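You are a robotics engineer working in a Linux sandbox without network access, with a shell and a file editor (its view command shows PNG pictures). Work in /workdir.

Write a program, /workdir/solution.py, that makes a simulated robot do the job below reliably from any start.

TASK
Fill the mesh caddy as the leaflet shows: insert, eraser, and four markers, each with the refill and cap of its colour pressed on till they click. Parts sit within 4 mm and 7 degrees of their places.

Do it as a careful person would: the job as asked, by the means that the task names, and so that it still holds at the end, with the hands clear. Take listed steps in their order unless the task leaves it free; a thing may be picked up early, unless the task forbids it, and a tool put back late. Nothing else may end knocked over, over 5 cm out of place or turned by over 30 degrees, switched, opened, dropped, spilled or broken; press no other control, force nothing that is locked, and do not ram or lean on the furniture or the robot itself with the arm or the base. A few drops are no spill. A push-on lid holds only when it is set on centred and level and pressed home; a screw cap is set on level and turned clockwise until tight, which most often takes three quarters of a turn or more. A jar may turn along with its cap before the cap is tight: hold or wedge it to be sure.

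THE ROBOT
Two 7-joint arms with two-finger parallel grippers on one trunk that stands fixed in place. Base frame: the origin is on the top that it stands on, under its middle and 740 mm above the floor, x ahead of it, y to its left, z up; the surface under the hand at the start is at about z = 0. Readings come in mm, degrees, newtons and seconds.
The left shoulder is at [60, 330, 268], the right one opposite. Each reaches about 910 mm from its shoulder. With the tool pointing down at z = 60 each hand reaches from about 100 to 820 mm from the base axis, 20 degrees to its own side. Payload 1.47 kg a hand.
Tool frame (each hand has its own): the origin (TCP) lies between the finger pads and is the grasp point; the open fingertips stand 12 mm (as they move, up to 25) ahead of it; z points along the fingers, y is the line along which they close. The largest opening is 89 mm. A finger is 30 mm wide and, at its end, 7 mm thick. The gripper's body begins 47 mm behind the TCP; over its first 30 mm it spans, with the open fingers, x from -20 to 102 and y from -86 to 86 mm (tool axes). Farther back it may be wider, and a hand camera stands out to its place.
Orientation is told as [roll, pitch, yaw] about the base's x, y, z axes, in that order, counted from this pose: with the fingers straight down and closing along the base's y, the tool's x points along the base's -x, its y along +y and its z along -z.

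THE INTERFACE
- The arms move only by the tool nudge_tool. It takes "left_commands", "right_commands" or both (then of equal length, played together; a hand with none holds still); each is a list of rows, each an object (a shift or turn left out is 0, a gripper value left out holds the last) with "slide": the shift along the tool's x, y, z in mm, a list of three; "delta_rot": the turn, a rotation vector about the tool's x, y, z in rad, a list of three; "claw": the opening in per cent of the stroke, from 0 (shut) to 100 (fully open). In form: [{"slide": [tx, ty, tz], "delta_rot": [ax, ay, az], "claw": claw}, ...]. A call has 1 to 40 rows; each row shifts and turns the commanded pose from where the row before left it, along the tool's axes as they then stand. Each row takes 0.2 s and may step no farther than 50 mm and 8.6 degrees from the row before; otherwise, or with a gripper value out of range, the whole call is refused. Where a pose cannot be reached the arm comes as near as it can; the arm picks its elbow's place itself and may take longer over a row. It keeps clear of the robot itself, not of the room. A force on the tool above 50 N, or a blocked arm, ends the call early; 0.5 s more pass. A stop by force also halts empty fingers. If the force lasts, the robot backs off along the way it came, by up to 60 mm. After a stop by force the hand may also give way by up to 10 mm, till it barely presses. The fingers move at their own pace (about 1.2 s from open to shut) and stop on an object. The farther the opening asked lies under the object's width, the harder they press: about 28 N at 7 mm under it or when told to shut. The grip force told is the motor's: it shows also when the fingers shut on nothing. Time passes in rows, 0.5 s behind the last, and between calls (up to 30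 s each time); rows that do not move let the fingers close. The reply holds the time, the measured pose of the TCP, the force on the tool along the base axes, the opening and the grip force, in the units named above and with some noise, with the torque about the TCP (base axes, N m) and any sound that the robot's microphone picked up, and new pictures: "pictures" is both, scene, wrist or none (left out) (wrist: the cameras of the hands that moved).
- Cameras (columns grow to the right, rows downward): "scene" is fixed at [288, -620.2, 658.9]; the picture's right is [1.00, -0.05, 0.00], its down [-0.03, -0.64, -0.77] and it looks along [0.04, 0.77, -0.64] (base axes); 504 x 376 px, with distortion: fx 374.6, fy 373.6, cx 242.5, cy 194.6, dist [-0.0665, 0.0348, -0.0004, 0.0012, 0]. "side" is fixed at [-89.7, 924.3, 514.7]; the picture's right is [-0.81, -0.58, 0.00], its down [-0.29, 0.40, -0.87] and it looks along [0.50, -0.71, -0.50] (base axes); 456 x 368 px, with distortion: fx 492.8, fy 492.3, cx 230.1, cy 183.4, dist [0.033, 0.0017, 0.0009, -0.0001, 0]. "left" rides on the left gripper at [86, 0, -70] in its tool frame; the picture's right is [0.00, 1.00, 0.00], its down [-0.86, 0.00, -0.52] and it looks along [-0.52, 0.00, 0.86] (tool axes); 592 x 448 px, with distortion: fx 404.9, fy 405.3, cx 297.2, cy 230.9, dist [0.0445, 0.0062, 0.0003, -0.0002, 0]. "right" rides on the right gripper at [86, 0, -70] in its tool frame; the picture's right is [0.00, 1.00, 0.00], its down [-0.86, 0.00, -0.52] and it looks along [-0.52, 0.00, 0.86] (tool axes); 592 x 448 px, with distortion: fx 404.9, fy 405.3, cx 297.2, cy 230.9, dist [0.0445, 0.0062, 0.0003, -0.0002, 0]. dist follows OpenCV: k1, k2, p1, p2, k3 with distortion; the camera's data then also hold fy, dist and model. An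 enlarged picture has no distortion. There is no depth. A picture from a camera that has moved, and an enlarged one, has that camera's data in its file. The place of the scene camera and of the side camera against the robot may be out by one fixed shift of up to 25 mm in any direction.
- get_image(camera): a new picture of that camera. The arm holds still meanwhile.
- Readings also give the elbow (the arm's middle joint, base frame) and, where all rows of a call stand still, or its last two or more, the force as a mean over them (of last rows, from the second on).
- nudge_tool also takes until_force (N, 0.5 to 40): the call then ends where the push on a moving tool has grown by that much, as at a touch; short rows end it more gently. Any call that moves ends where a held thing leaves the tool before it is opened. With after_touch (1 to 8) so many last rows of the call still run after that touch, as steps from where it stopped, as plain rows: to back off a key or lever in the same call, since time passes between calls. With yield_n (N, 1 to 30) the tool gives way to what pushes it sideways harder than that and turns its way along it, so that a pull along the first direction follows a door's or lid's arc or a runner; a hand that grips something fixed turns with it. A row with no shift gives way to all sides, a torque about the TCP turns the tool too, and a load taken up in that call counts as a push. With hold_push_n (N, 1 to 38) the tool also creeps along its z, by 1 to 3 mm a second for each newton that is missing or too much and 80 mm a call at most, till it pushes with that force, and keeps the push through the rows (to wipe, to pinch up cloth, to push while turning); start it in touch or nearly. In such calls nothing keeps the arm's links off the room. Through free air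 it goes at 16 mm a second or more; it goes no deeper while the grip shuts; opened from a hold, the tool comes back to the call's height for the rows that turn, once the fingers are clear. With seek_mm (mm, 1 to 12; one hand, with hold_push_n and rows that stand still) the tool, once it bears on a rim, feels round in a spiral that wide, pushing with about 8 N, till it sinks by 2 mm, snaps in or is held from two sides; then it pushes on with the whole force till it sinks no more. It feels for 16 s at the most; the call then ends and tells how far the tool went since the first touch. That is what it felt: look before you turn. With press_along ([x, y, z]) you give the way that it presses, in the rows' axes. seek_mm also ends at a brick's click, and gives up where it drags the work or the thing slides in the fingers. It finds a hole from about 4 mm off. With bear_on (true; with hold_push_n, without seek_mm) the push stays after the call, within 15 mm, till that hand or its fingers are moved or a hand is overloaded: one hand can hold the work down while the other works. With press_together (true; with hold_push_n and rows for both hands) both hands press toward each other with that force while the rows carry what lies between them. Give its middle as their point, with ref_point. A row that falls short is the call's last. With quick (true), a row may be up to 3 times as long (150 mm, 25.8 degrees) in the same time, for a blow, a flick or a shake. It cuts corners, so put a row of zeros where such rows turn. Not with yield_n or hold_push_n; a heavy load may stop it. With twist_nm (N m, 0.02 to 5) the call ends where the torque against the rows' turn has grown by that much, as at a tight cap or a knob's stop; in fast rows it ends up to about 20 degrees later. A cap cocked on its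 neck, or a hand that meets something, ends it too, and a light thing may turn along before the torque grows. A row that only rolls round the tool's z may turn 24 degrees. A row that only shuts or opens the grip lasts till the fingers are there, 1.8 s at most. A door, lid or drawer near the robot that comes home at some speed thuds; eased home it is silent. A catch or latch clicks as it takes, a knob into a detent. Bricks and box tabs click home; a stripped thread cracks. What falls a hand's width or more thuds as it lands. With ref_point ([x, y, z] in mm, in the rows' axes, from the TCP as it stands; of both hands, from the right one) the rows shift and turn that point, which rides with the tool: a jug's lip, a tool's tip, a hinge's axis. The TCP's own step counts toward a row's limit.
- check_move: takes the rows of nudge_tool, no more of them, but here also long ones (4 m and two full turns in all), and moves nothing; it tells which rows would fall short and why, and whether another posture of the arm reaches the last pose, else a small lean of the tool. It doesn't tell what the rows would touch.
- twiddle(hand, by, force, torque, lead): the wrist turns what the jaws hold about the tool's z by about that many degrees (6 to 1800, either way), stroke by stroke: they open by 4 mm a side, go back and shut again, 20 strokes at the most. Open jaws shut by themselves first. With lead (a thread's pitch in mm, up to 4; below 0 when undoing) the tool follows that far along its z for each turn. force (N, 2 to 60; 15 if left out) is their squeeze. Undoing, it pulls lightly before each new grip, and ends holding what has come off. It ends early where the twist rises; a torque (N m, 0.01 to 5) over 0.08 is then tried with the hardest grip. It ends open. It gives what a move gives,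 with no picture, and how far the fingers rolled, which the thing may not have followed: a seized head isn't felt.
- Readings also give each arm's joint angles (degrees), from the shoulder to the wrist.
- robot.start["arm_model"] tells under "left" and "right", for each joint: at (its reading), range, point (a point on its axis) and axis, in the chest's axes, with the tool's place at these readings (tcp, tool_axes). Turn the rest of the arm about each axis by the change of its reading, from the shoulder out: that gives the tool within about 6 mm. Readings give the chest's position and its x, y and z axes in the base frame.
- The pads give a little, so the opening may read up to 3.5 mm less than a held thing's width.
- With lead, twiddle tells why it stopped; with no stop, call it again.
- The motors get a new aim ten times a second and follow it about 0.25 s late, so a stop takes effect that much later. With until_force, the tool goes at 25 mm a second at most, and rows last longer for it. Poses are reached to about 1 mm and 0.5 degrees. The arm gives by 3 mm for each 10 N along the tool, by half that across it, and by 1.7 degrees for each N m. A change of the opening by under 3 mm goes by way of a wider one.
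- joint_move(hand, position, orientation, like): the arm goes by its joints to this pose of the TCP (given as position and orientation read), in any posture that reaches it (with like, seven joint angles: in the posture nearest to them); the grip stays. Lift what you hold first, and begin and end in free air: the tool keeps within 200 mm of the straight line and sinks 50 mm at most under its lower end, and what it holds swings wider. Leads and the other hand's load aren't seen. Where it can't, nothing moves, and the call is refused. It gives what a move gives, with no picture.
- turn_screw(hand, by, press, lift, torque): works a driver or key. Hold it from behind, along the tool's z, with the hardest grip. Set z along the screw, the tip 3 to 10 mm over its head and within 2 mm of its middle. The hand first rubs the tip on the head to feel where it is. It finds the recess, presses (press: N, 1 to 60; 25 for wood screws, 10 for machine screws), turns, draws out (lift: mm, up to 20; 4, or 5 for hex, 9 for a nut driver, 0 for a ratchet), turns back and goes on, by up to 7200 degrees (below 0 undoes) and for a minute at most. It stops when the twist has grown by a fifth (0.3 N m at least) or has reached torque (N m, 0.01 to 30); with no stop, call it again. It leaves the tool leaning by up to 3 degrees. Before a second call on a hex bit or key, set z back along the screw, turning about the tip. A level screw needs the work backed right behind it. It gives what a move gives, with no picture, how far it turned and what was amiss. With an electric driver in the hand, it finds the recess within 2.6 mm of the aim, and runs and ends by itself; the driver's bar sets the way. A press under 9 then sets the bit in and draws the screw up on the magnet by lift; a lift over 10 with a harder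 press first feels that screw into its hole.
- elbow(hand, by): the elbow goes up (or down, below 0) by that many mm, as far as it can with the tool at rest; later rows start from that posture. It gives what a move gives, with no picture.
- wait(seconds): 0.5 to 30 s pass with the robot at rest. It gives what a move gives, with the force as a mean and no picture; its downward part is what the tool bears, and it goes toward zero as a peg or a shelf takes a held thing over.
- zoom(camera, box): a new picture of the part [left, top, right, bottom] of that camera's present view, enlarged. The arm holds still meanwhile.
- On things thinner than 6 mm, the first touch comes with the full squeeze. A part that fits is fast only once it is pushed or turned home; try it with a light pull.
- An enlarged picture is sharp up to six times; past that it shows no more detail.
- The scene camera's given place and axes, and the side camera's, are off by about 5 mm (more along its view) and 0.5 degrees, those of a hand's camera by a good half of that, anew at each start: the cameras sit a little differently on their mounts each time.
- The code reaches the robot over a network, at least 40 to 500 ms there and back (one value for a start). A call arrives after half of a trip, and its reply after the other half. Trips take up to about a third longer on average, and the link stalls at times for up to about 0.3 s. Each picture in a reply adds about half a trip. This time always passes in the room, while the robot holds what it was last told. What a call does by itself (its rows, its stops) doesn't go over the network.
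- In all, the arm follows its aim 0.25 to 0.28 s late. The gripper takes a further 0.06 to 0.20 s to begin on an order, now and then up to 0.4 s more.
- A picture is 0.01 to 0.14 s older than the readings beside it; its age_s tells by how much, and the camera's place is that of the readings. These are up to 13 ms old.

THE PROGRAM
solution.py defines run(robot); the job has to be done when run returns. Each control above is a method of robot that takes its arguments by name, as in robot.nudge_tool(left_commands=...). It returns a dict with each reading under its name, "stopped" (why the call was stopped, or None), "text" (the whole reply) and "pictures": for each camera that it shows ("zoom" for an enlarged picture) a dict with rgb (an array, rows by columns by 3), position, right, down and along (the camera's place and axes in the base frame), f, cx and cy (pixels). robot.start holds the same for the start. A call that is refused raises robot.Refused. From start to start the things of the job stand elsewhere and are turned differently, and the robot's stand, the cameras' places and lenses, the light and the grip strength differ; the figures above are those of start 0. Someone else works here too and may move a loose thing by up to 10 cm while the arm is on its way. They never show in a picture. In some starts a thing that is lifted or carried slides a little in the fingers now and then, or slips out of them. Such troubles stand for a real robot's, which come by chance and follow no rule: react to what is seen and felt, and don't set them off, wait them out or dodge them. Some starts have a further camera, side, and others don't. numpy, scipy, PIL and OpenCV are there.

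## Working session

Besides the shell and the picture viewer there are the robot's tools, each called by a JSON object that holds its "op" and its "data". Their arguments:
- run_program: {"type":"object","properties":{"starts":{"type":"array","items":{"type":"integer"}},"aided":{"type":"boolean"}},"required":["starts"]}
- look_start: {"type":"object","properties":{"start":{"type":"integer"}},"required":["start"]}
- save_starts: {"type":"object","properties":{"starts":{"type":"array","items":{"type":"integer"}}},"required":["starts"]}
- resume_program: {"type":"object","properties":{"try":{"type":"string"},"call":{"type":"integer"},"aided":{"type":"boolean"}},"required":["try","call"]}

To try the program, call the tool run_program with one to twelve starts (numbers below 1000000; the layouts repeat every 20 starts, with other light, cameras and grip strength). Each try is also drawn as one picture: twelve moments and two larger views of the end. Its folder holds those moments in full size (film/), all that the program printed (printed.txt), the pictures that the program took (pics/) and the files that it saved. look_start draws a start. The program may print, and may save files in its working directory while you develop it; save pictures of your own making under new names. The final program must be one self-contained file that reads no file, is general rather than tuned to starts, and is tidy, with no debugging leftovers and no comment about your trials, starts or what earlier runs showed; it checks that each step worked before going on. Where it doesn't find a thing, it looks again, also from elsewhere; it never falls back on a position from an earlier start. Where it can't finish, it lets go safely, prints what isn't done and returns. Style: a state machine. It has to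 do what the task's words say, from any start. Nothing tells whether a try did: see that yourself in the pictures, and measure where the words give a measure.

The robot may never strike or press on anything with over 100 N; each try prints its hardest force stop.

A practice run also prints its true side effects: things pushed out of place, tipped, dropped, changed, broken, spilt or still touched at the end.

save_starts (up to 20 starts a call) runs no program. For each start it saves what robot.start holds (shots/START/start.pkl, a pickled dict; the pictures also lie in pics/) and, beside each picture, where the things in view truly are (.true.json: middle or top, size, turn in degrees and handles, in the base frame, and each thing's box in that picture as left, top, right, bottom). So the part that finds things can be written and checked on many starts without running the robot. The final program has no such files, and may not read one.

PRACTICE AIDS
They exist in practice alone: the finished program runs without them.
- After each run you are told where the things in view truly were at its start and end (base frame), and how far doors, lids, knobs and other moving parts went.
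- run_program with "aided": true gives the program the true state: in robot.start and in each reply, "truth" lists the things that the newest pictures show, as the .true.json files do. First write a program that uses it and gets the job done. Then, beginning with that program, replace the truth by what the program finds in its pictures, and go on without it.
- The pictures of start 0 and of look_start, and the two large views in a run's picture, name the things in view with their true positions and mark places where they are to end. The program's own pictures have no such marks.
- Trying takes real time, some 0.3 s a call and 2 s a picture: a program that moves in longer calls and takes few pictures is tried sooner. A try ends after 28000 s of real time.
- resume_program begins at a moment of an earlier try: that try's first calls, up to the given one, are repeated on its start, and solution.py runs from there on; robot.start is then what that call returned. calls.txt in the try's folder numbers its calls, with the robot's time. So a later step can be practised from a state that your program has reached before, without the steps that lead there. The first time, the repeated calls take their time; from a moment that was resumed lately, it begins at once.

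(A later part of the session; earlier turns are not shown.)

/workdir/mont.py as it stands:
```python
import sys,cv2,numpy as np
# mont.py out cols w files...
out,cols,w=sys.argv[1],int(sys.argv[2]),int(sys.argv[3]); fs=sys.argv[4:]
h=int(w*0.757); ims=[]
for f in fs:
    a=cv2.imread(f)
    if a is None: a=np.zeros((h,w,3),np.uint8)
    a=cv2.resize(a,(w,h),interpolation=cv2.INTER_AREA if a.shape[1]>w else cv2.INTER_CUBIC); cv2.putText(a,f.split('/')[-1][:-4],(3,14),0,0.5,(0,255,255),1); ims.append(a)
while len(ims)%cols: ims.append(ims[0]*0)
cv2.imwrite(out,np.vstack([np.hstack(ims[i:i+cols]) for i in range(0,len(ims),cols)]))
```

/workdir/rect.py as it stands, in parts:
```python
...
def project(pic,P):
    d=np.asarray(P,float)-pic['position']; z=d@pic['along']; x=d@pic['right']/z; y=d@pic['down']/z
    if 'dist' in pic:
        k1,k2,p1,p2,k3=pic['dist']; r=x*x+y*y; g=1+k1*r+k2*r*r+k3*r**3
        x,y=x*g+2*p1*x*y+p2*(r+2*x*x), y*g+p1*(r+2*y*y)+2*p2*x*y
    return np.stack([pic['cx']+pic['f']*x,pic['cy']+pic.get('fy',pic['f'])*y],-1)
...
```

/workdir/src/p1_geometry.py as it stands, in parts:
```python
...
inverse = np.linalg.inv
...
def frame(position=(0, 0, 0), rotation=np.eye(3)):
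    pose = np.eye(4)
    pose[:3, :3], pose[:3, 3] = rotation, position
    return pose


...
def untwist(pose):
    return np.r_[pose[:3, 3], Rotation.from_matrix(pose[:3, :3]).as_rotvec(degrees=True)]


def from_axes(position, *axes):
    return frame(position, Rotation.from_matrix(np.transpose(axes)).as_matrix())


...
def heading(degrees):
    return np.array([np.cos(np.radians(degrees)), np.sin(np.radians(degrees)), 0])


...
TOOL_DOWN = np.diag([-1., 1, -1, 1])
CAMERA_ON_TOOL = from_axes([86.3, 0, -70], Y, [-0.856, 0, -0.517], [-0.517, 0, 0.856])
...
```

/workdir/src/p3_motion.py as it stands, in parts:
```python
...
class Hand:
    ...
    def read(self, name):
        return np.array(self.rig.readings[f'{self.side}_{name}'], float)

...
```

{"op": "run_program", "data": {"starts": [10,11,12,13,14,15,16,17,18,19], "aided": true}}

```text
start 10: the program ran to its end; ended at 47 s after 27 calls; force stops 0; side effects: none; picture: runs/013_start10/film.png
truly, at the start (base frame, mm): mesh caddy middle [381.0, -21.0, 22.0], turned 108.0 degrees; pen insert middle [454.0, -236.0, 26.0], turned 91.0 degrees; board eraser middle [443.0, 256.0, 16.0], turned 108.0 degrees; black marker barrel middle [307.0, 213.0, 10.0], turned 73.0 degrees; red marker barrel middle [251.0, 339.0, 10.0], turned 72.0 degrees; blue marker barrel middle [189.0, 20.0, 10.0], turned 100.0 degrees; green marker barrel middle [335.0, 274.0, 10.0], turned 93.0 degrees; black refill middle [366.0, -316.0, 51.0], turned -84.0 degrees; black pen cap middle [210.0, -371.0, 23.0], turned -168.0 degrees; red refill middle [357.0, -232.0, 51.0], turned -84.0 degrees; red pen cap middle [142.0, -72.0, 23.0], turned -95.0 degrees; blue refill middle [371.0, -358.0, 51.0],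 turned -84.0 degrees; blue pen cap middle [252.0, 159.0, 23.0], turned -6.0 degrees; green refill middle [362.0, -274.0, 51.0], turned -84.0 degrees; green pen cap middle [223.0, -121.0, 23.0], turned -170.0 degrees; board magnet box middle [635.0, 420.0, 30.0], turned -83.0 degrees
truly, at the end (base frame, mm): mesh caddy middle [381.0, -21.0, 22.0], turned 108.0 degrees; pen insert middle [454.0, -236.0, 26.0], turned 91.0 degrees; board eraser middle [443.0, 256.0, 16.0], turned 108.0 degrees; black marker barrel middle [307.0, 213.0, 10.0], turned 73.0 degrees; red marker barrel middle [251.0, 339.0, 10.0], turned 72.0 degrees; blue marker barrel middle [189.0, 20.0, 10.0], turned 100.0 degrees; green marker barrel middle [335.0, 274.0, 10.0], turned 93.0 degrees; black refill middle [366.0, -316.0, 51.0], turned -84.0 degrees; black pen cap middle [210.0, -371.0, 23.0], turned -168.0 degrees; red refill middle [357.0, -232.0, 51.0], turned -84.0 degrees; red pen cap middle [142.0, -72.0, 23.0], turned -95.0 degrees; blue refill middle [371.0, -358.0, 51.0], turned -84.0 degrees; blue pen cap middle [252.0, 159.0, 23.0], turned -6.0 degrees; green refill middle [362.0, -274.0, 51.0], turned -84.0 degrees; green pen cap middle [223.0, -121.0, 23.0], turned -170.0 degrees; refill rack middle [364.0, -295.0, 18.0], turned -84.0 degrees

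start 11: the program ran to its end; ended at 38 s after 27 calls; force stops 0; side effects: none; picture: runs/013_start11/film.png
truly, at the start (base frame, mm): mesh caddy middle [352.0, -66.0, 22.0], turned 166.0 degrees; pen insert middle [439.0, -272.0, 26.0], turned 59.0 degrees; board eraser middle [134.0, 68.0, 16.0], turned -145.0 degrees; black marker barrel middle [275.0, 106.0, 10.0], turned 84.0 degrees; red marker barrel middle [257.0, 242.0, 10.0], turned 103.0 degrees; blue marker barrel middle [433.0, 68.0, 10.0], turned 77.0 degrees; green marker barrel middle [389.0, 168.0, 10.0], turned 106.0 degrees; black refill middle [326.0, -304.0, 51.0], turned -91.0 degrees; black pen cap middle [235.0, -392.0, 23.0], turned -147.0 degrees; red refill middle [327.0, -220.0, 51.0], turned -91.0 degrees; red pen cap middle [112.0, -420.0, 23.0], turned 45.0 degrees; blue refill middle [325.0, -346.0, 51.0], turned -91.0 degrees; blue pen cap middle [420.0, -498.0, 23.0], turned -44.0 degrees; green refill middle [326.0, -262.0, 51.0], turned -91.0 degrees; leaflet middle [640.0, -65.0, 133.0], turned -95.0 degrees; refill rack middle [326.0, -283.0, 18.0], turned -91.0 degrees
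truly, at the end (base frame, mm): mesh caddy middle [352.0, -66.0, 22.0], turned 166.0 degrees; pen insert middle [439.0, -272.0, 26.0], turned 59.0 degrees; board eraser middle [134.0, 68.0, 16.0], turned -145.0 degrees; black marker barrel middle [275.0, 106.0, 10.0], turned 84.0 degrees; blue marker barrel middle [433.0, 68.0, 10.0], turned 77.0 degrees; green marker barrel middle [389.0, 168.0, 10.0], turned 106.0 degrees; black refill middle [326.0, -304.0, 51.0], turned -91.0 degrees; black pen cap middle [235.0, -392.0, 23.0], turned -147.0 degrees; red refill middle [327.0, -220.0, 51.0], turned -91.0 degrees; red pen cap middle [112.0, -420.0, 23.0], turned 45.0 degrees; blue refill middle [325.0, -346.0, 51.0], turned -91.0 degrees; blue pen cap middle [420.0, -498.0, 23.0], turned -44.0 degrees; green refill middle [326.0, -262.0, 51.0], turned -91.0 degrees; refill rack middle [326.0, -283.0, 18.0], turned -91.0 degrees

start 12: the program ran to its end; ended at 33 s after 27 calls; force stops 0; side effects: none; picture: runs/013_start12/film.png
truly, at the start (base frame, mm): mesh caddy middle [355.0, 30.0, 22.0], turned -152.0 degrees; pen insert middle [75.0, -155.0, 26.0], turned -91.0 degrees; board eraser middle [370.0, 426.0, 16.0], turned -6.0 degrees; black marker barrel middle [332.0, 208.0, 10.0], turned 98.0 degrees; red marker barrel middle [239.0, 339.0, 10.0], turned 112.0 degrees; blue marker barrel middle [371.0, 159.0, 10.0], turned 88.0 degrees; green marker barrel middle [451.0, 288.0, 10.0], turned 90.0 degrees; black refill middle [269.0, -229.0, 51.0], turned -88.0 degrees; black pen cap middle [443.0, -126.0, 23.0], turned 18.0 degrees; red refill middle [266.0, -145.0, 51.0], turned -88.0 degrees; red pen cap middle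 [394.0, -124.0, 23.0], turned -89.0 degrees; blue refill middle [271.0, -271.0, 51.0], turned -88.0 degrees; blue pen cap middle [161.0, 144.0, 23.0], turned -31.0 degrees; green refill middle [268.0, -187.0, 51.0], turned -88.0 degrees; green pen cap middle [190.0, -265.0, 23.0], turned -131.0 degrees; leaflet middle [614.0, -11.0, 133.0], turned -90.0 degrees
truly, at the end (base frame, mm): mesh caddy middle [355.0, 30.0, 22.0], turned -152.0 degrees; pen insert middle [75.0, -155.0, 26.0], turned -91.0 degrees; board eraser middle [370.0, 426.0, 16.0], turned -6.0 degrees; black marker barrel middle [332.0, 208.0, 10.0], turned 98.0 degrees; red marker barrel middle [239.0, 339.0, 10.0], turned 112.0 degrees; blue marker barrel middle [371.0, 159.0, 10.0], turned 88.0 degrees; green marker barrel middle [451.0, 288.0, 10.0], turned 90.0 degrees; black refill middle [269.0, -229.0, 51.0], turned -88.0 degrees; black pen cap middle [443.0, -126.0, 23.0], turned 18.0 degrees; red refill middle [266.0, -145.0, 51.0], turned -88.0 degrees; red pen cap middle [394.0, -124.0, 23.0], turned -89.0 degrees; blue refill middle [271.0, -271.0, 51.0], turned -88.0 degrees; blue pen cap middle [161.0, 144.0, 23.0], turned -31.0 degrees; green refill middle [268.0, -187.0, 51.0], turned -88.0 degrees; green pen cap middle [190.0, -265.0, 23.0], turned -131.0 degrees; refill rack middle [269.0, -208.0, 18.0], turned -88.0 degrees

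start 13: the program ran to its end; ended at 43 s after 28 calls; force stops 0; side effects: none; picture: runs/013_start13/film.png
truly, at the start (base frame, mm): mesh caddy middle [248.0, -62.0, 22.0], turned 144.0 degrees; pen insert middle [383.0, -311.0, 26.0], turned 104.0 degrees; board eraser middle [413.0, 256.0, 16.0], turned 135.0 degrees; black marker barrel middle [174.0, 153.0, 10.0], turned 87.0 degrees; red marker barrel middle [394.0, 138.0, 10.0], turned 58.0 degrees; blue marker barrel middle [273.0, 63.0, 10.0], turned 90.0 degrees; green marker barrel middle [178.0, 233.0, 10.0], turned 106.0 degrees; black refill middle [210.0, -333.0, 51.0], turned -75.0 degrees; black pen cap middle [342.0, -473.0, 23.0], turned 67.0 degrees; red refill middle [189.0, -251.0, 51.0], turned -75.0 degrees; red pen cap middle [85.0, 17.0, 23.0], turned -155.0 degrees; blue refill middle [221.0, -373.0, 51.0], turned -75.0 degrees; blue pen cap middle [437.0, -111.0, 23.0], turned -59.0 degrees; green refill middle [199.0, -292.0, 51.0], turned -75.0 degrees; green pen cap middle [430.0, -188.0, 23.0], turned -21.0 degrees; leaflet middle [586.0, -78.0, 133.0], turned -95.0 degrees
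truly, at the end (base frame, mm): mesh caddy middle [248.0, -62.0, 22.0], turned 144.0 degrees; pen insert middle [383.0, -311.0, 26.0], turned 104.0 degrees; board eraser middle [413.0, 256.0, 16.0], turned 135.0 degrees; red marker barrel middle [394.0, 138.0, 10.0], turned 58.0 degrees; blue marker barrel middle [273.0, 63.0, 10.0], turned 90.0 degrees; black refill middle [210.0, -333.0, 51.0], turned -75.0 degrees; black pen cap middle [342.0, -473.0, 23.0], turned 67.0 degrees; red refill middle [189.0, -251.0, 51.0], turned -75.0 degrees; red pen cap middle [85.0, 17.0, 23.0], turned -155.0 degrees; blue refill middle [221.0, -373.0, 51.0], turned -75.0 degrees; blue pen cap middle [437.0, -111.0, 23.0], turned -59.0 degrees; green refill middle [199.0, -292.0, 51.0], turned -75.0 degrees; green pen cap middle [430.0, -188.0, 23.0], turned -21.0 degrees; refill rack middle [205.0, -312.0, 18.0], turned -75.0 degrees; board magnet box middle [585.0, 370.0, 30.0], turned -83.0 degrees

start 14: the program ran to its end; ended at 36 s after 26 calls; force stops 0; side effects: none; picture: runs/013_start14/film.png
truly, at the start (base frame, mm): mesh caddy middle [363.0, 37.0, 22.0], turned 106.0 degrees; pen insert middle [371.0, -191.0, 26.0], turned 9.0 degrees; board eraser middle [424.0, 380.0, 16.0], turned -123.0 degrees; black marker barrel middle [400.0, 180.0, 10.0], turned 99.0 degrees; red marker barrel middle [235.0, 404.0, 10.0], turned 87.0 degrees; blue marker barrel middle [270.0, 250.0, 10.0], turned 73.0 degrees; green marker barrel middle [300.0, 321.0, 10.0], turned 107.0 degrees; black refill middle [219.0, -89.0, 51.0], turned -87.0 degrees; black pen cap middle [230.0, -373.0, 23.0], turned 159.0 degrees; red refill middle [214.0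, -5.0, 51.0], turned -87.0 degrees; red pen cap middle [271.0, 173.0, 23.0], turned 4.0 degrees; blue refill middle [221.0, -130.0, 51.0], turned -87.0 degrees; blue pen cap middle [256.0, -306.0, 23.0], turned 42.0 degrees; green refill middle [217.0, -47.0, 51.0], turned -87.0 degrees; green pen cap middle [75.0, -167.0, 23.0], turned -69.0 degrees; refill rack middle [218.0, -68.0, 18.0], turned -87.0 degrees
truly, at the end (base frame, mm): mesh caddy middle [363.0, 37.0, 22.0], turned 106.0 degrees; pen insert middle [371.0, -191.0, 26.0], turned 9.0 degrees; board eraser middle [424.0, 380.0, 16.0], turned -123.0 degrees; black marker barrel middle [400.0, 180.0, 10.0], turned 99.0 degrees; red marker barrel middle [235.0, 404.0, 10.0], turned 87.0 degrees; blue marker barrel middle [270.0, 250.0, 10.0], turned 73.0 degrees; green marker barrel middle [300.0, 321.0, 10.0], turned 107.0 degrees; black refill middle [219.0, -89.0, 51.0], turned -87.0 degrees; black pen cap middle [230.0, -373.0, 23.0], turned 159.0 degrees; red refill middle [214.0, -5.0, 51.0], turned -87.0 degrees; red pen cap middle [271.0, 173.0, 23.0], turned 4.0 degrees; blue refill middle [221.0, -130.0, 51.0], turned -87.0 degrees; blue pen cap middle [256.0, -306.0, 23.0], turned 42.0 degrees; green refill middle [217.0, -47.0, 51.0], turned -87.0 degrees; green pen cap middle [75.0, -167.0, 23.0], turned -69.0 degrees; board magnet box middle [585.0, 470.0, 30.0], turned -83.0 degrees

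start 15: the program ran to its end; ended at 39 s after 27 calls; force stops 0; side effects: none; picture: runs/013_start15/film.png
truly, at the start (base frame, mm): mesh caddy middle [325.0, -1.0, 22.0], turned 147.0 degrees; pen insert middle [407.0, -220.0, 26.0], turned 77.0 degrees; board eraser middle [288.0, 428.0, 16.0], turned 153.0 degrees; black marker barrel middle [461.0, 255.0, 10.0], turned 135.0 degrees; red marker barrel middle [332.0, 336.0, 10.0], turned 72.0 degrees; blue marker barrel middle [346.0, 171.0, 10.0], turned 112.0 degrees; green marker barrel middle [225.0, 167.0, 10.0], turned 94.0 degrees; black refill middle [288.0, -271.0, 51.0], turned -97.0 degrees; black pen cap middle [545.0, -305.0, 23.0], turned -5.0 degrees; red refill middle [298.0, -187.0, 51.0], turned -97.0 degrees; red pen cap middle [99.0, -87.0, 23.0], turned -162.0 degrees; blue refill middle [283.0, -312.0, 51.0], turned -97.0 degrees; blue pen cap middle [477.0, -213.0, 23.0], turned -88.0 degrees; green refill middle [293.0, -229.0, 51.0], turned -97.0 degrees; green pen cap middle [154.0, -237.0, 23.0], turned 32.0 degrees; refill rack middle [290.0, -250.0, 18.0], turned -97.0 degrees
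truly, at the end (base frame, mm): mesh caddy middle [325.0, -1.0, 22.0], turned 147.0 degrees; pen insert middle [407.0, -220.0, 26.0], turned 77.0 degrees; board eraser middle [288.0, 428.0, 16.0], turned 153.0 degrees; black marker barrel middle [461.0, 255.0, 10.0], turned 135.0 degrees; red marker barrel middle [332.0, 336.0, 10.0], turned 72.0 degrees; blue marker barrel middle [346.0, 171.0, 10.0], turned 112.0 degrees; green marker barrel middle [225.0, 167.0, 10.0], turned 94.0 degrees; black refill middle [288.0, -271.0, 51.0], turned -97.0 degrees; black pen cap middle [545.0, -305.0, 23.0], turned -5.0 degrees; red refill middle [298.0, -187.0, 51.0], turned -97.0 degrees; red pen cap middle [99.0, -87.0, 23.0], turned -162.0 degrees; blue refill middle [283.0, -312.0, 51.0], turned -97.0 degrees; blue pen cap middle [477.0, -213.0, 23.0], turned -88.0 degrees; green refill middle [293.0, -229.0, 51.0], turned -97.0 degrees; green pen cap middle [154.0, -237.0, 23.0], turned 32.0 degrees; refill rack middle [290.0, -250.0, 18.0], turned -97.0 degrees

start 16: the program ran to its end; ended at 33 s after 26 calls; force stops 0; side effects: none; picture: runs/013_start16/film.png
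truly, at the start (base frame, mm): mesh caddy middle [151.0, -139.0, 22.0], turned -147.0 degrees; pen insert middle [387.0, -363.0, 26.0], turned -73.0 degrees; board eraser middle [383.0, -189.0, 16.0], turned 143.0 degrees; black marker barrel middle [308.0, 61.0, 10.0], turned 106.0 degrees; red marker barrel middle [330.0, 195.0, 10.0], turned 84.0 degrees; blue marker barrel middle [348.0, -27.0, 10.0], turned 84.0 degrees; green marker barrel middle [165.0, 16.0, 10.0], turned 94.0 degrees; black refill middle [255.0, -385.0, 51.0], turned -75.0 degrees; black pen cap middle [66.0, -442.0, 23.0], turned -73.0 degrees; red refill middle [233.0, -304.0, 51.0], turned -75.0 degrees; red pen cap middle [330.0, -98.0, 23.0], turned 139.0 degrees; blue refill middle [266.0, -426.0, 51.0], turned -75.0 degrees; blue pen cap middle [174.0, -362.0, 23.0], turned 27.0 degrees; green refill middle [244.0, -345.0, 51.0], turned -75.0 degrees; green pen cap middle [446.0, -542.0, 23.0], turned -62.0 degrees; leaflet middle [584.0, -187.0, 133.0], turned -93.0 degrees
truly, at the end (base frame, mm): mesh caddy middle [151.0, -139.0, 22.0], turned -147.0 degrees; pen insert middle [387.0, -363.0, 26.0], turned -73.0 degrees; board eraser middle [383.0, -189.0, 16.0], turned 143.0 degrees; black marker barrel middle [308.0, 61.0, 10.0], turned 106.0 degrees; red marker barrel middle [330.0, 195.0, 10.0], turned 84.0 degrees; blue marker barrel middle [348.0, -27.0, 10.0], turned 84.0 degrees; green marker barrel middle [165.0, 16.0, 10.0], turned 94.0 degrees; black refill middle [255.0, -385.0, 51.0], turned -75.0 degrees; black pen cap middle [66.0, -442.0, 23.0], turned -73.0 degrees; red refill middle [233.0, -304.0, 51.0], turned -75.0 degrees; red pen cap middle [330.0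, -98.0, 23.0], turned 139.0 degrees; blue refill middle [266.0, -426.0, 51.0], turned -75.0 degrees; blue pen cap middle [174.0, -362.0, 23.0], turned 27.0 degrees; green refill middle [244.0, -345.0, 51.0], turned -75.0 degrees; green pen cap middle [446.0, -542.0, 23.0], turned -62.0 degrees; refill rack middle [249.0, -365.0, 18.0], turned -75.0 degrees

start 17: the program ran to its end; ended at 37 s after 28 calls; force stops 0; side effects: none; picture: runs/013_start17/film.png
truly, at the start (base frame, mm): mesh caddy middle [378.0, 35.0, 22.0], turned -86.0 degrees; pen insert middle [233.0, -284.0, 26.0], turned -37.0 degrees; board eraser middle [203.0, 166.0, 16.0], turned -111.0 degrees; black marker barrel middle [437.0, 222.0, 10.0], turned 133.0 degrees; red marker barrel middle [311.0, 366.0, 10.0], turned 62.0 degrees; blue marker barrel middle [312.0, 157.0, 10.0], turned 90.0 degrees; green marker barrel middle [314.0, 231.0, 10.0], turned 83.0 degrees; black refill middle [378.0, -278.0, 51.0], turned -71.0 degrees; black pen cap middle [478.0, -69.0, 23.0], turned 62.0 degrees; red refill middle [351.0, -198.0, 51.0], turned -71.0 degrees; red pen cap middle [202.0, -179.0, 23.0], turned -40.0 degrees; blue refill middle [392.0, -318.0, 51.0], turned -71.0 degrees; blue pen cap middle [261.0, -26.0, 23.0], turned -12.0 degrees; green refill middle [365.0, -238.0, 51.0], turned -71.0 degrees; green pen cap middle [372.0, -93.0, 23.0], turned -24.0 degrees; leaflet middle [644.0, 55.0, 133.0], turned -89.0 degrees
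truly, at the end (base frame, mm): mesh caddy middle [378.0, 35.0, 22.0], turned -86.0 degrees; pen insert middle [233.0, -284.0, 26.0], turned -37.0 degrees; board eraser middle [203.0, 166.0, 16.0], turned -111.0 degrees; black marker barrel middle [437.0, 222.0, 10.0], turned 133.0 degrees; red marker barrel middle [311.0, 366.0, 10.0], turned 62.0 degrees; blue marker barrel middle [312.0, 157.0, 10.0], turned 90.0 degrees; green marker barrel middle [314.0, 231.0, 10.0], turned 83.0 degrees; black refill middle [378.0, -278.0, 51.0], turned -71.0 degrees; black pen cap middle [478.0, -69.0, 23.0], turned 62.0 degrees; red refill middle [351.0, -198.0, 51.0], turned -71.0 degrees; red pen cap middle [202.0, -179.0, 23.0], turned -40.0 degrees; blue refill middle [392.0, -318.0, 51.0], turned -71.0 degrees; blue pen cap middle [261.0, -26.0, 23.0], turned -12.0 degrees; green refill middle [365.0, -238.0, 51.0], turned -71.0 degrees; green pen cap middle [372.0, -93.0, 23.0], turned -24.0 degrees; refill rack middle [372.0, -258.0, 18.0], turned -71.0 degrees

start 18: the program ran to its end; ended at 37 s after 28 calls; force stops 0; side effects: none; picture: runs/013_start18/film.png
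truly, at the start (base frame, mm): mesh caddy middle [390.0, 5.0, 22.0], turned -92.0 degrees; pen insert middle [464.0, -257.0, 26.0], turned -97.0 degrees; board eraser middle [449.0, 336.0, 16.0], turned -93.0 degrees; black marker barrel middle [305.0, 218.0, 10.0], turned 104.0 degrees; red marker barrel middle [291.0, 333.0, 10.0], turned 103.0 degrees; blue marker barrel middle [425.0, 165.0, 10.0], turned 66.0 degrees; green marker barrel middle [260.0, 278.0, 10.0], turned 89.0 degrees; black refill middle [328.0, -235.0, 51.0], turned -74.0 degrees; black pen cap middle [213.0, -370.0, 23.0], turned -52.0 degrees; red refill middle [304.0, -154.0, 51.0], turned -74.0 degrees; red pen cap middle [267.0, 20.0, 23.0], turned 73.0 degrees; blue refill middle [340.0, -275.0, 51.0], turned -74.0 degrees; blue pen cap middle [217.0, 29.0, 23.0], turned 170.0 degrees; green refill middle [316.0, -195.0, 51.0], turned -74.0 degrees; green pen cap middle [418.0, -122.0, 23.0], turned 174.0 degrees; leaflet middle [636.0, -46.0, 133.0], turned -89.0 degrees
truly, at the end (base frame, mm): mesh caddy middle [390.0, 5.0, 22.0], turned -92.0 degrees; pen insert middle [464.0, -257.0, 26.0], turned -97.0 degrees; board eraser middle [449.0, 336.0, 16.0], turned -93.0 degrees; black marker barrel middle [305.0, 218.0, 10.0], turned 104.0 degrees; red marker barrel middle [291.0, 333.0, 10.0], turned 103.0 degrees; blue marker barrel middle [425.0, 165.0, 10.0], turned 66.0 degrees; green marker barrel middle [260.0, 278.0, 10.0], turned 89.0 degrees; black refill middle [328.0, -235.0, 51.0], turned -74.0 degrees; black pen cap middle [213.0, -370.0, 23.0], turned -52.0 degrees; red refill middle [304.0, -154.0, 51.0], turned -74.0 degrees; red pen cap middle [267.0, 20.0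, 23.0], turned 73.0 degrees; blue refill middle [340.0, -275.0, 51.0], turned -74.0 degrees; blue pen cap middle [217.0, 29.0, 23.0], turned 170.0 degrees; green refill middle [316.0, -195.0, 51.0], turned -74.0 degrees; green pen cap middle [418.0, -122.0, 23.0], turned 174.0 degrees; refill rack middle [322.0, -215.0, 18.0], turned -74.0 degrees

start 19: the program ran to its end; ended at 49 s after 28 calls; force stops 0; side effects: none; picture: runs/013_start19/film.png
truly, at the start (base frame, mm): mesh caddy middle [340.0, 25.0, 22.0], turned 33.0 degrees; pen insert middle [470.0, -328.0, 26.0], turned -57.0 degrees; board eraser middle [479.0, 427.0, 16.0], turned -107.0 degrees; black marker barrel middle [367.0, 252.0, 10.0], turned 97.0 degrees; red marker barrel middle [337.0, 419.0, 10.0], turned 78.0 degrees; blue marker barrel middle [268.0, 185.0, 10.0], turned 93.0 degrees; green marker barrel middle [283.0, 324.0, 10.0], turned 86.0 degrees; black refill middle [343.0, -261.0, 51.0], turned -99.0 degrees; black pen cap middle [178.0, -31.0, 23.0], turned 135.0 degrees; red refill middle [356.0, -178.0, 51.0], turned -99.0 degrees; red pen cap middle [79.0, -188.0, 23.0], turned 135.0 degrees; blue refill middle [336.0, -302.0, 51.0], turned -99.0 degrees; blue pen cap middle [267.0, -261.0, 23.0], turned 73.0 degrees; green refill middle [349.0, -219.0, 51.0], turned -99.0 degrees; green pen cap middle [259.0, -132.0, 23.0], turned 170.0 degrees; refill rack middle [346.0, -240.0, 18.0], turned -99.0 degrees
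truly, at the end (base frame, mm): mesh caddy middle [340.0, 25.0, 22.0], turned 33.0 degrees; pen insert middle [470.0, -328.0, 26.0], turned -57.0 degrees; board eraser middle [479.0, 427.0, 16.0], turned -107.0 degrees; black marker barrel middle [367.0, 252.0, 10.0], turned 97.0 degrees; red marker barrel middle [337.0, 419.0, 10.0], turned 78.0 degrees; blue marker barrel middle [268.0, 185.0, 10.0], turned 93.0 degrees; green marker barrel middle [283.0, 324.0, 10.0], turned 86.0 degrees; black refill middle [343.0, -261.0, 51.0], turned -99.0 degrees; black pen cap middle [178.0, -31.0, 23.0], turned 135.0 degrees; red refill middle [356.0, -178.0, 51.0], turned -99.0 degrees; red pen cap middle [79.0, -188.0, 23.0], turned 135.0 degrees; blue refill middle [336.0, -302.0, 51.0], turned -99.0 degrees; blue pen cap middle [267.0, -261.0, 23.0], turned 73.0 degrees; green refill middle [349.0, -219.0, 51.0], turned -99.0 degrees; green pen cap middle [259.0, -132.0, 23.0], turned 170.0 degrees; refill rack middle [346.0, -240.0, 18.0], turned -99.0 degrees
```

```bash
cd /workdir && cat > data.py <<'E'
import pickle,glob,json,numpy as np
def survey(s):
    return pickle.load(open(glob.glob(f'/workdir/runs/01[23]_start{s}/survey.pkl')[0],'rb'))
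NAMES={'mesh caddy':'caddy','pen insert':'insert','board eraser':'eraser','refill rack':'rack'}
def short(n): return NAMES.get(n,n.replace(' marker',' ').replace(' pen',' ').replace('  ',' '))
def truth(s):
    st,out=survey(s); T={}
    for t in [st['truth']]+[o[3] for o in out]:
        for x in (t['things'] if isinstance(t,dict) else t): T[short(x['name'])]=x
    return T
E
python3 - <<'E'
from data import *
import cv2
st,out=survey(1)
print(type(out[0][3]), str(out[0][3])[:400])
allnames=set()
for s in range(20):
    T=truth(s); allnames|=set(T)
    st,out=survey(s)
    print(s,len(T),len(out),out[0][2]['f'],out[0][2]['cx'],out[0][2]['cy'],out[0][2]['rgb'].shape,[ (n,T[n]['centre'],T[n]['size'],T[n]['yaw']) for n in T if 'box' in n], T.get('green cap',{}).get('centre') if s==11 else '')
    cv2.imwrite(f'v/s{s:02d}.png',out[7][2]['rgb'][...,::-1])
print(allnames)
E
python3 mont.py v/sv_m.png 5 380 v/s[01][0-9].png
```

```text
<class 'list'> [{'name': 'mesh caddy', 'centre': [361.0, -16.0, 22.0], 'size': [160.0, 123.0, 44.0], 'yaw': 44.0, 'tilt': 0, 'foot_top_z': [0.0, 44.0]}, {'name': 'pen insert', 'centre': [375.0, -240.0, 26.0], 'size': [150.0, 46.0, 52.0], 'yaw': 77.0, 'tilt': 0, 'foot_top_z': [0.0, 52.0]}, {'name': 'board eraser', 'centre': [171.0, 399.0, 16.0], 'size': [110.0, 50.0, 32.0], 'yaw': -180.0, 'tilt': 0, 'foot_top_z':
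0 17 12 413.1 296.9 232.0 (450, 592, 3) [] 
1 18 12 413.1 296.9 232.0 (450, 592, 3) [('index card box', [585.0, -440.0, 45.0], [180.0, 130.0, 90.0], -95.0)] 
2 17 12 413.1 296.9 232.0 (450, 592, 3) [] 
3 17 12 413.1 296.9 232.0 (450, 592, 3) [] 
4 17 12 413.1 296.9 232.0 (450, 592, 3) [] 
5 17 12 413.1 296.9 232.0 (450, 592, 3) [] 
6 17 12 413.1 296.9 232.0 (450, 592, 3) [] 
7 17 12 413.1 296.9 232.0 (450, 592, 3) [] 
8 17 12 413.1 296.9 232.0 (450, 592, 3) [] 
9 17 12 413.1 296.9 232.0 (450, 592, 3) [] 
10 18 12 413.1 296.9 232.0 (450, 592, 3) [('board magnet box', [635.0, 420.0, 30.0], [150.0, 90.0, 60.0], -83.0)] 
11 17 12 413.1 296.9 232.0 (450, 592, 3) [] [196.0, -111.0, 23.0]
12 17 12 413.1 296.9 232.0 (450, 592, 3) [] 
13 17 12 413.1 296.9 232.0 (450, 592, 3) [] 
14 19 12 413.1 296.9 232.0 (450, 592, 3) [('index card box', [585.0, -390.0, 45.0], [180.0, 130.0, 90.0], -95.0), ('board magnet box', [585.0, 470.0, 30.0], [150.0, 90.0, 60.0], -83.0)] 
15 17 12 413.1 296.9 232.0 (450, 592, 3) [] 
16 17 12 413.1 296.9 232.0 (450, 592, 3) [] 
17 17 12 413.1 296.9 232.0 (450, 592, 3) [] 
18 17 12 413.1 296.9 232.0 (450, 592, 3) [] 
19 17 12 413.1 296.9 232.0 (450, 592, 3) [] 
{'red cap', 'black barrel', 'insert', 'blue cap', 'green cap', 'blue refill', 'blue barrel', 'red barrel', 'leaflet', 'board magnet box', 'black refill', 'black cap', 'red refill', 'caddy', 'green barrel', 'green refill', 'index card box', 'eraser', 'rack'}
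```

View /workdir/v/sv_m.png

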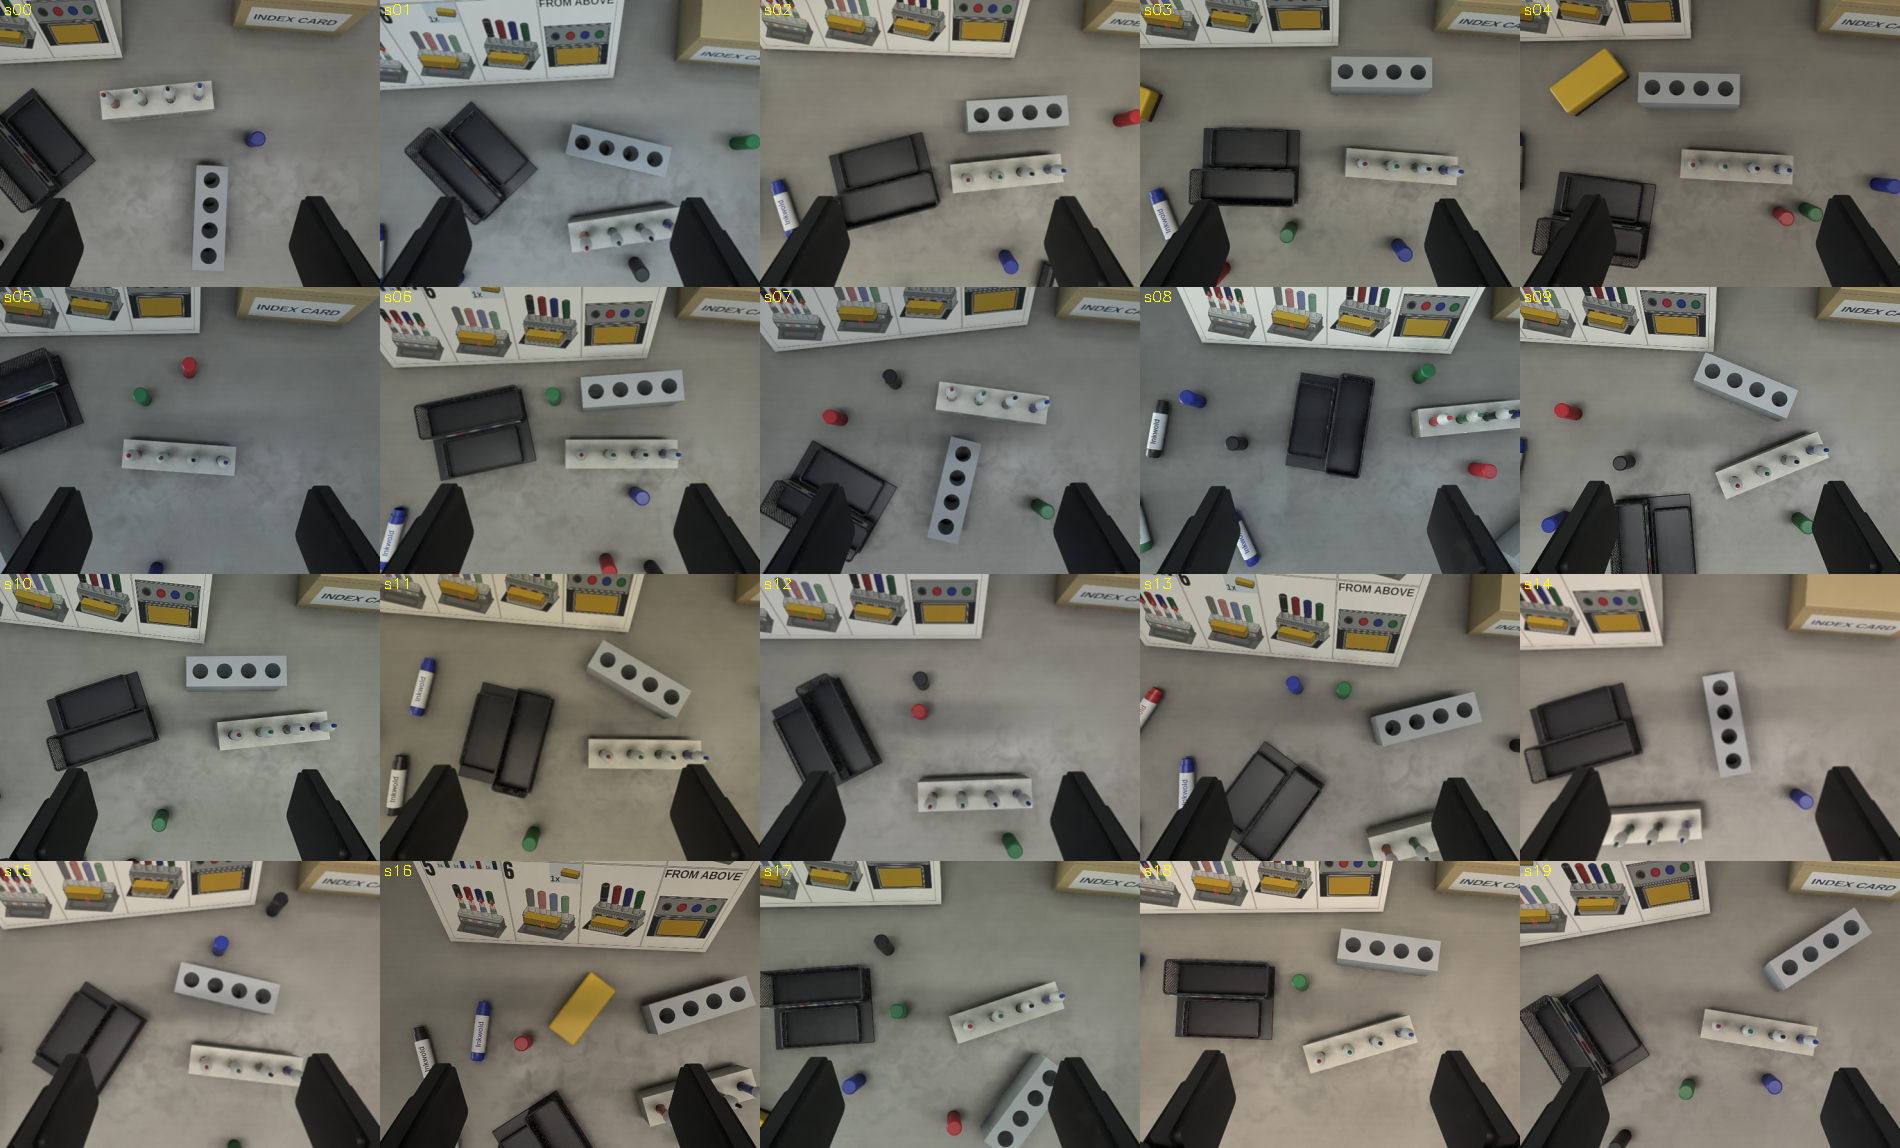

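```bash
cd /workdir && cat > /tmp/st.py <<'E'
import sys; sys.path.insert(0,'/workdir')
from data import *
exec(open('/workdir/src/p1_geometry.py').read())
from rect import project
import collections
# camera on tool across starts
for s in (0,1,2,7,13):
    st,out=survey(s)
    for side in ('left','right'):
        R=Rotation.from_euler('xyz',st[side+'_orientation'],degrees=True).as_matrix()
        T=frame(st[side+'_position'],R)@TOOL_DOWN; p=st['pictures'][side]
        C=from_axes(p['position'],p['right'],p['down'],p['along'])
        print(s,side,untwist(inverse(CAMERA_ON_TOOL)@inverse(T)@C).round(2),end=' | ')
    print()
V=collections.defaultdict(list)
for s in range(20):
    st,out=survey(s); T=truth(s)
    for side,o,p,tr,*_ in out:
        rgb=p['rgb'].astype(np.float32); lum=rgb.mean(2)
        w=np.median(rgb[lum>np.percentile(lum,35)],axis=0); rgb/=w
        for n,t in T.items():
            c=np.array(t['centre'])
            if 'cap' in n: pts={'top':c+[0,0,22],'side':c+[0,0,-12]}
            elif n=='eraser': pts={'top':c+[0,0,16]}
            elif 'barrel' in n: pts={'neck':c+heading(t['yaw']-90)*35}
            elif n=='caddy': pts={'c':c+heading(t['yaw']-90)*30-[0,0,18]}
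            elif n=='insert': pts={'hole':c+heading(t['yaw'])*18+[0,0,26]}
            elif 'index' in n or 'magnet' in n: pts={'top':c+[-35,0,c[2]]}
            elif n=='rack': pts={'top':c+[0,0,18]}
            else: continue
            for k,q in pts.items():
                u=project(p,q)
                if 20<u[0]<570 and 10<u[1]<290: V[n,k].append(np.median(rgb[int(u[1])-1:int(u[1])+2,int(u[0])-1:int(u[0])+2].reshape(-1,3),axis=0))
for k in sorted(V):
    a=np.array(V[k]); o=np.argsort(a.mean(1)); print(k,len(a),*[a[o[int(f*(len(a)-1))]].round(2) for f in (.1,.5,.9)])
E
python3 /tmp/st.py; python3 - <<'E'
import sys; sys.path.insert(0,'/workdir')
from data import *
import cv2
for i,(s,v) in enumerate(((14,0),(14,3),(14,6),(14,9),(10,0),(13,3))):
    cv2.imwrite(f'/workdir/v/b{i}.png',survey(s)[1][v][2]['rgb'][...,::-1])
E
python3 mont.py v/sv_m.png 3 500 v/b[0-5].png
```

```text
0 left [-0.23  0.32  0.48 -0.08 -0.06 -0.09] | 0 right [ 0.3  -0.68 -0.41 -0.05  0.01 -0.1 ] | 
1 left [ 0.6   0.55  0.45  0.01 -0.    0.01] | 1 right [-0.4  -0.3  -0.24  0.07 -0.01  0.03] | 
2 left [-0.2  -0.43 -0.26  0.01  0.03  0.03] | 2 right [-0.3   0.87  0.29  0.01  0.05  0.02] | 
7 left [ 0.3  -0.27  0.07 -0.09  0.04 -0.04] | 7 right [-0.6   0.29  0.29 -0.1   0.03 -0.02] | 
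13 left [ 0.15 -0.48 -0.17 -0.05 -0.    0.02] | 13 right [-0.3   0.48  0.17 -0.08 -0.03 -0.07] | 
('black barrel', 'neck') 57 [0.25 0.27 0.3 ] [0.39 0.39 0.43] [0.62 0.64 0.68]
('black cap', 'side') 54 [0.17 0.17 0.17] [0.25 0.26 0.27] [0.41 0.42 0.45]
('black cap', 'top') 50 [0.3  0.31 0.35] [0.41 0.41 0.45] [0.68 0.7  0.72]
('blue barrel', 'neck') 62 [0.28 0.35 0.99] [0.41 0.48 1.16] [0.55 0.62 1.29]
('blue cap', 'side') 61 [0.21 0.25 0.52] [0.21 0.28 0.84] [0.64 0.68 1.15]
('blue cap', 'top') 55 [0.39 0.46 1.1 ] [0.53 0.59 1.15] [0.74 0.8  1.38]
('caddy', 'c') 71 [0.34 0.36 0.39] [0.43 0.44 0.47] [0.61 0.62 0.67]
('eraser', 'top') 53 [1.31 1.11 0.38] [1.44 1.22 0.53] [1.59 1.35 0.48]
('green barrel', 'neck') 62 [0.28 0.68 0.45] [0.41 0.82 0.6 ] [0.67 0.97 0.77]
('green cap', 'side') 49 [0.2  0.4  0.28] [0.28 0.64 0.42] [0.56 0.84 0.67]
('green cap', 'top') 45 [0.37 0.82 0.56] [0.5  0.88 0.65] [0.69 1.05 0.85]
('index card box', 'top') 1 [1.19 1.08 0.86] [1.19 1.08 0.86] [1.19 1.08 0.86]
('insert', 'hole') 50 [0.2 0.2 0.2] [0.33 0.35 0.38] [0.39 0.43 0.46]
('rack', 'top') 56 [0.92 0.94 0.94] [1.2 1.2 1.2] [1.34 1.34 1.33]
('red barrel', 'neck') 56 [1.   0.34 0.38] [1.22 0.44 0.5 ] [1.35 0.58 0.63]
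('red cap', 'side') 62 [0.58 0.21 0.21] [0.81 0.3  0.34] [1.21 0.54 0.59]
('red cap', 'top') 45 [1.17 0.39 0.46] [1.26 0.49 0.56] [1.24 0.7  0.76]
```

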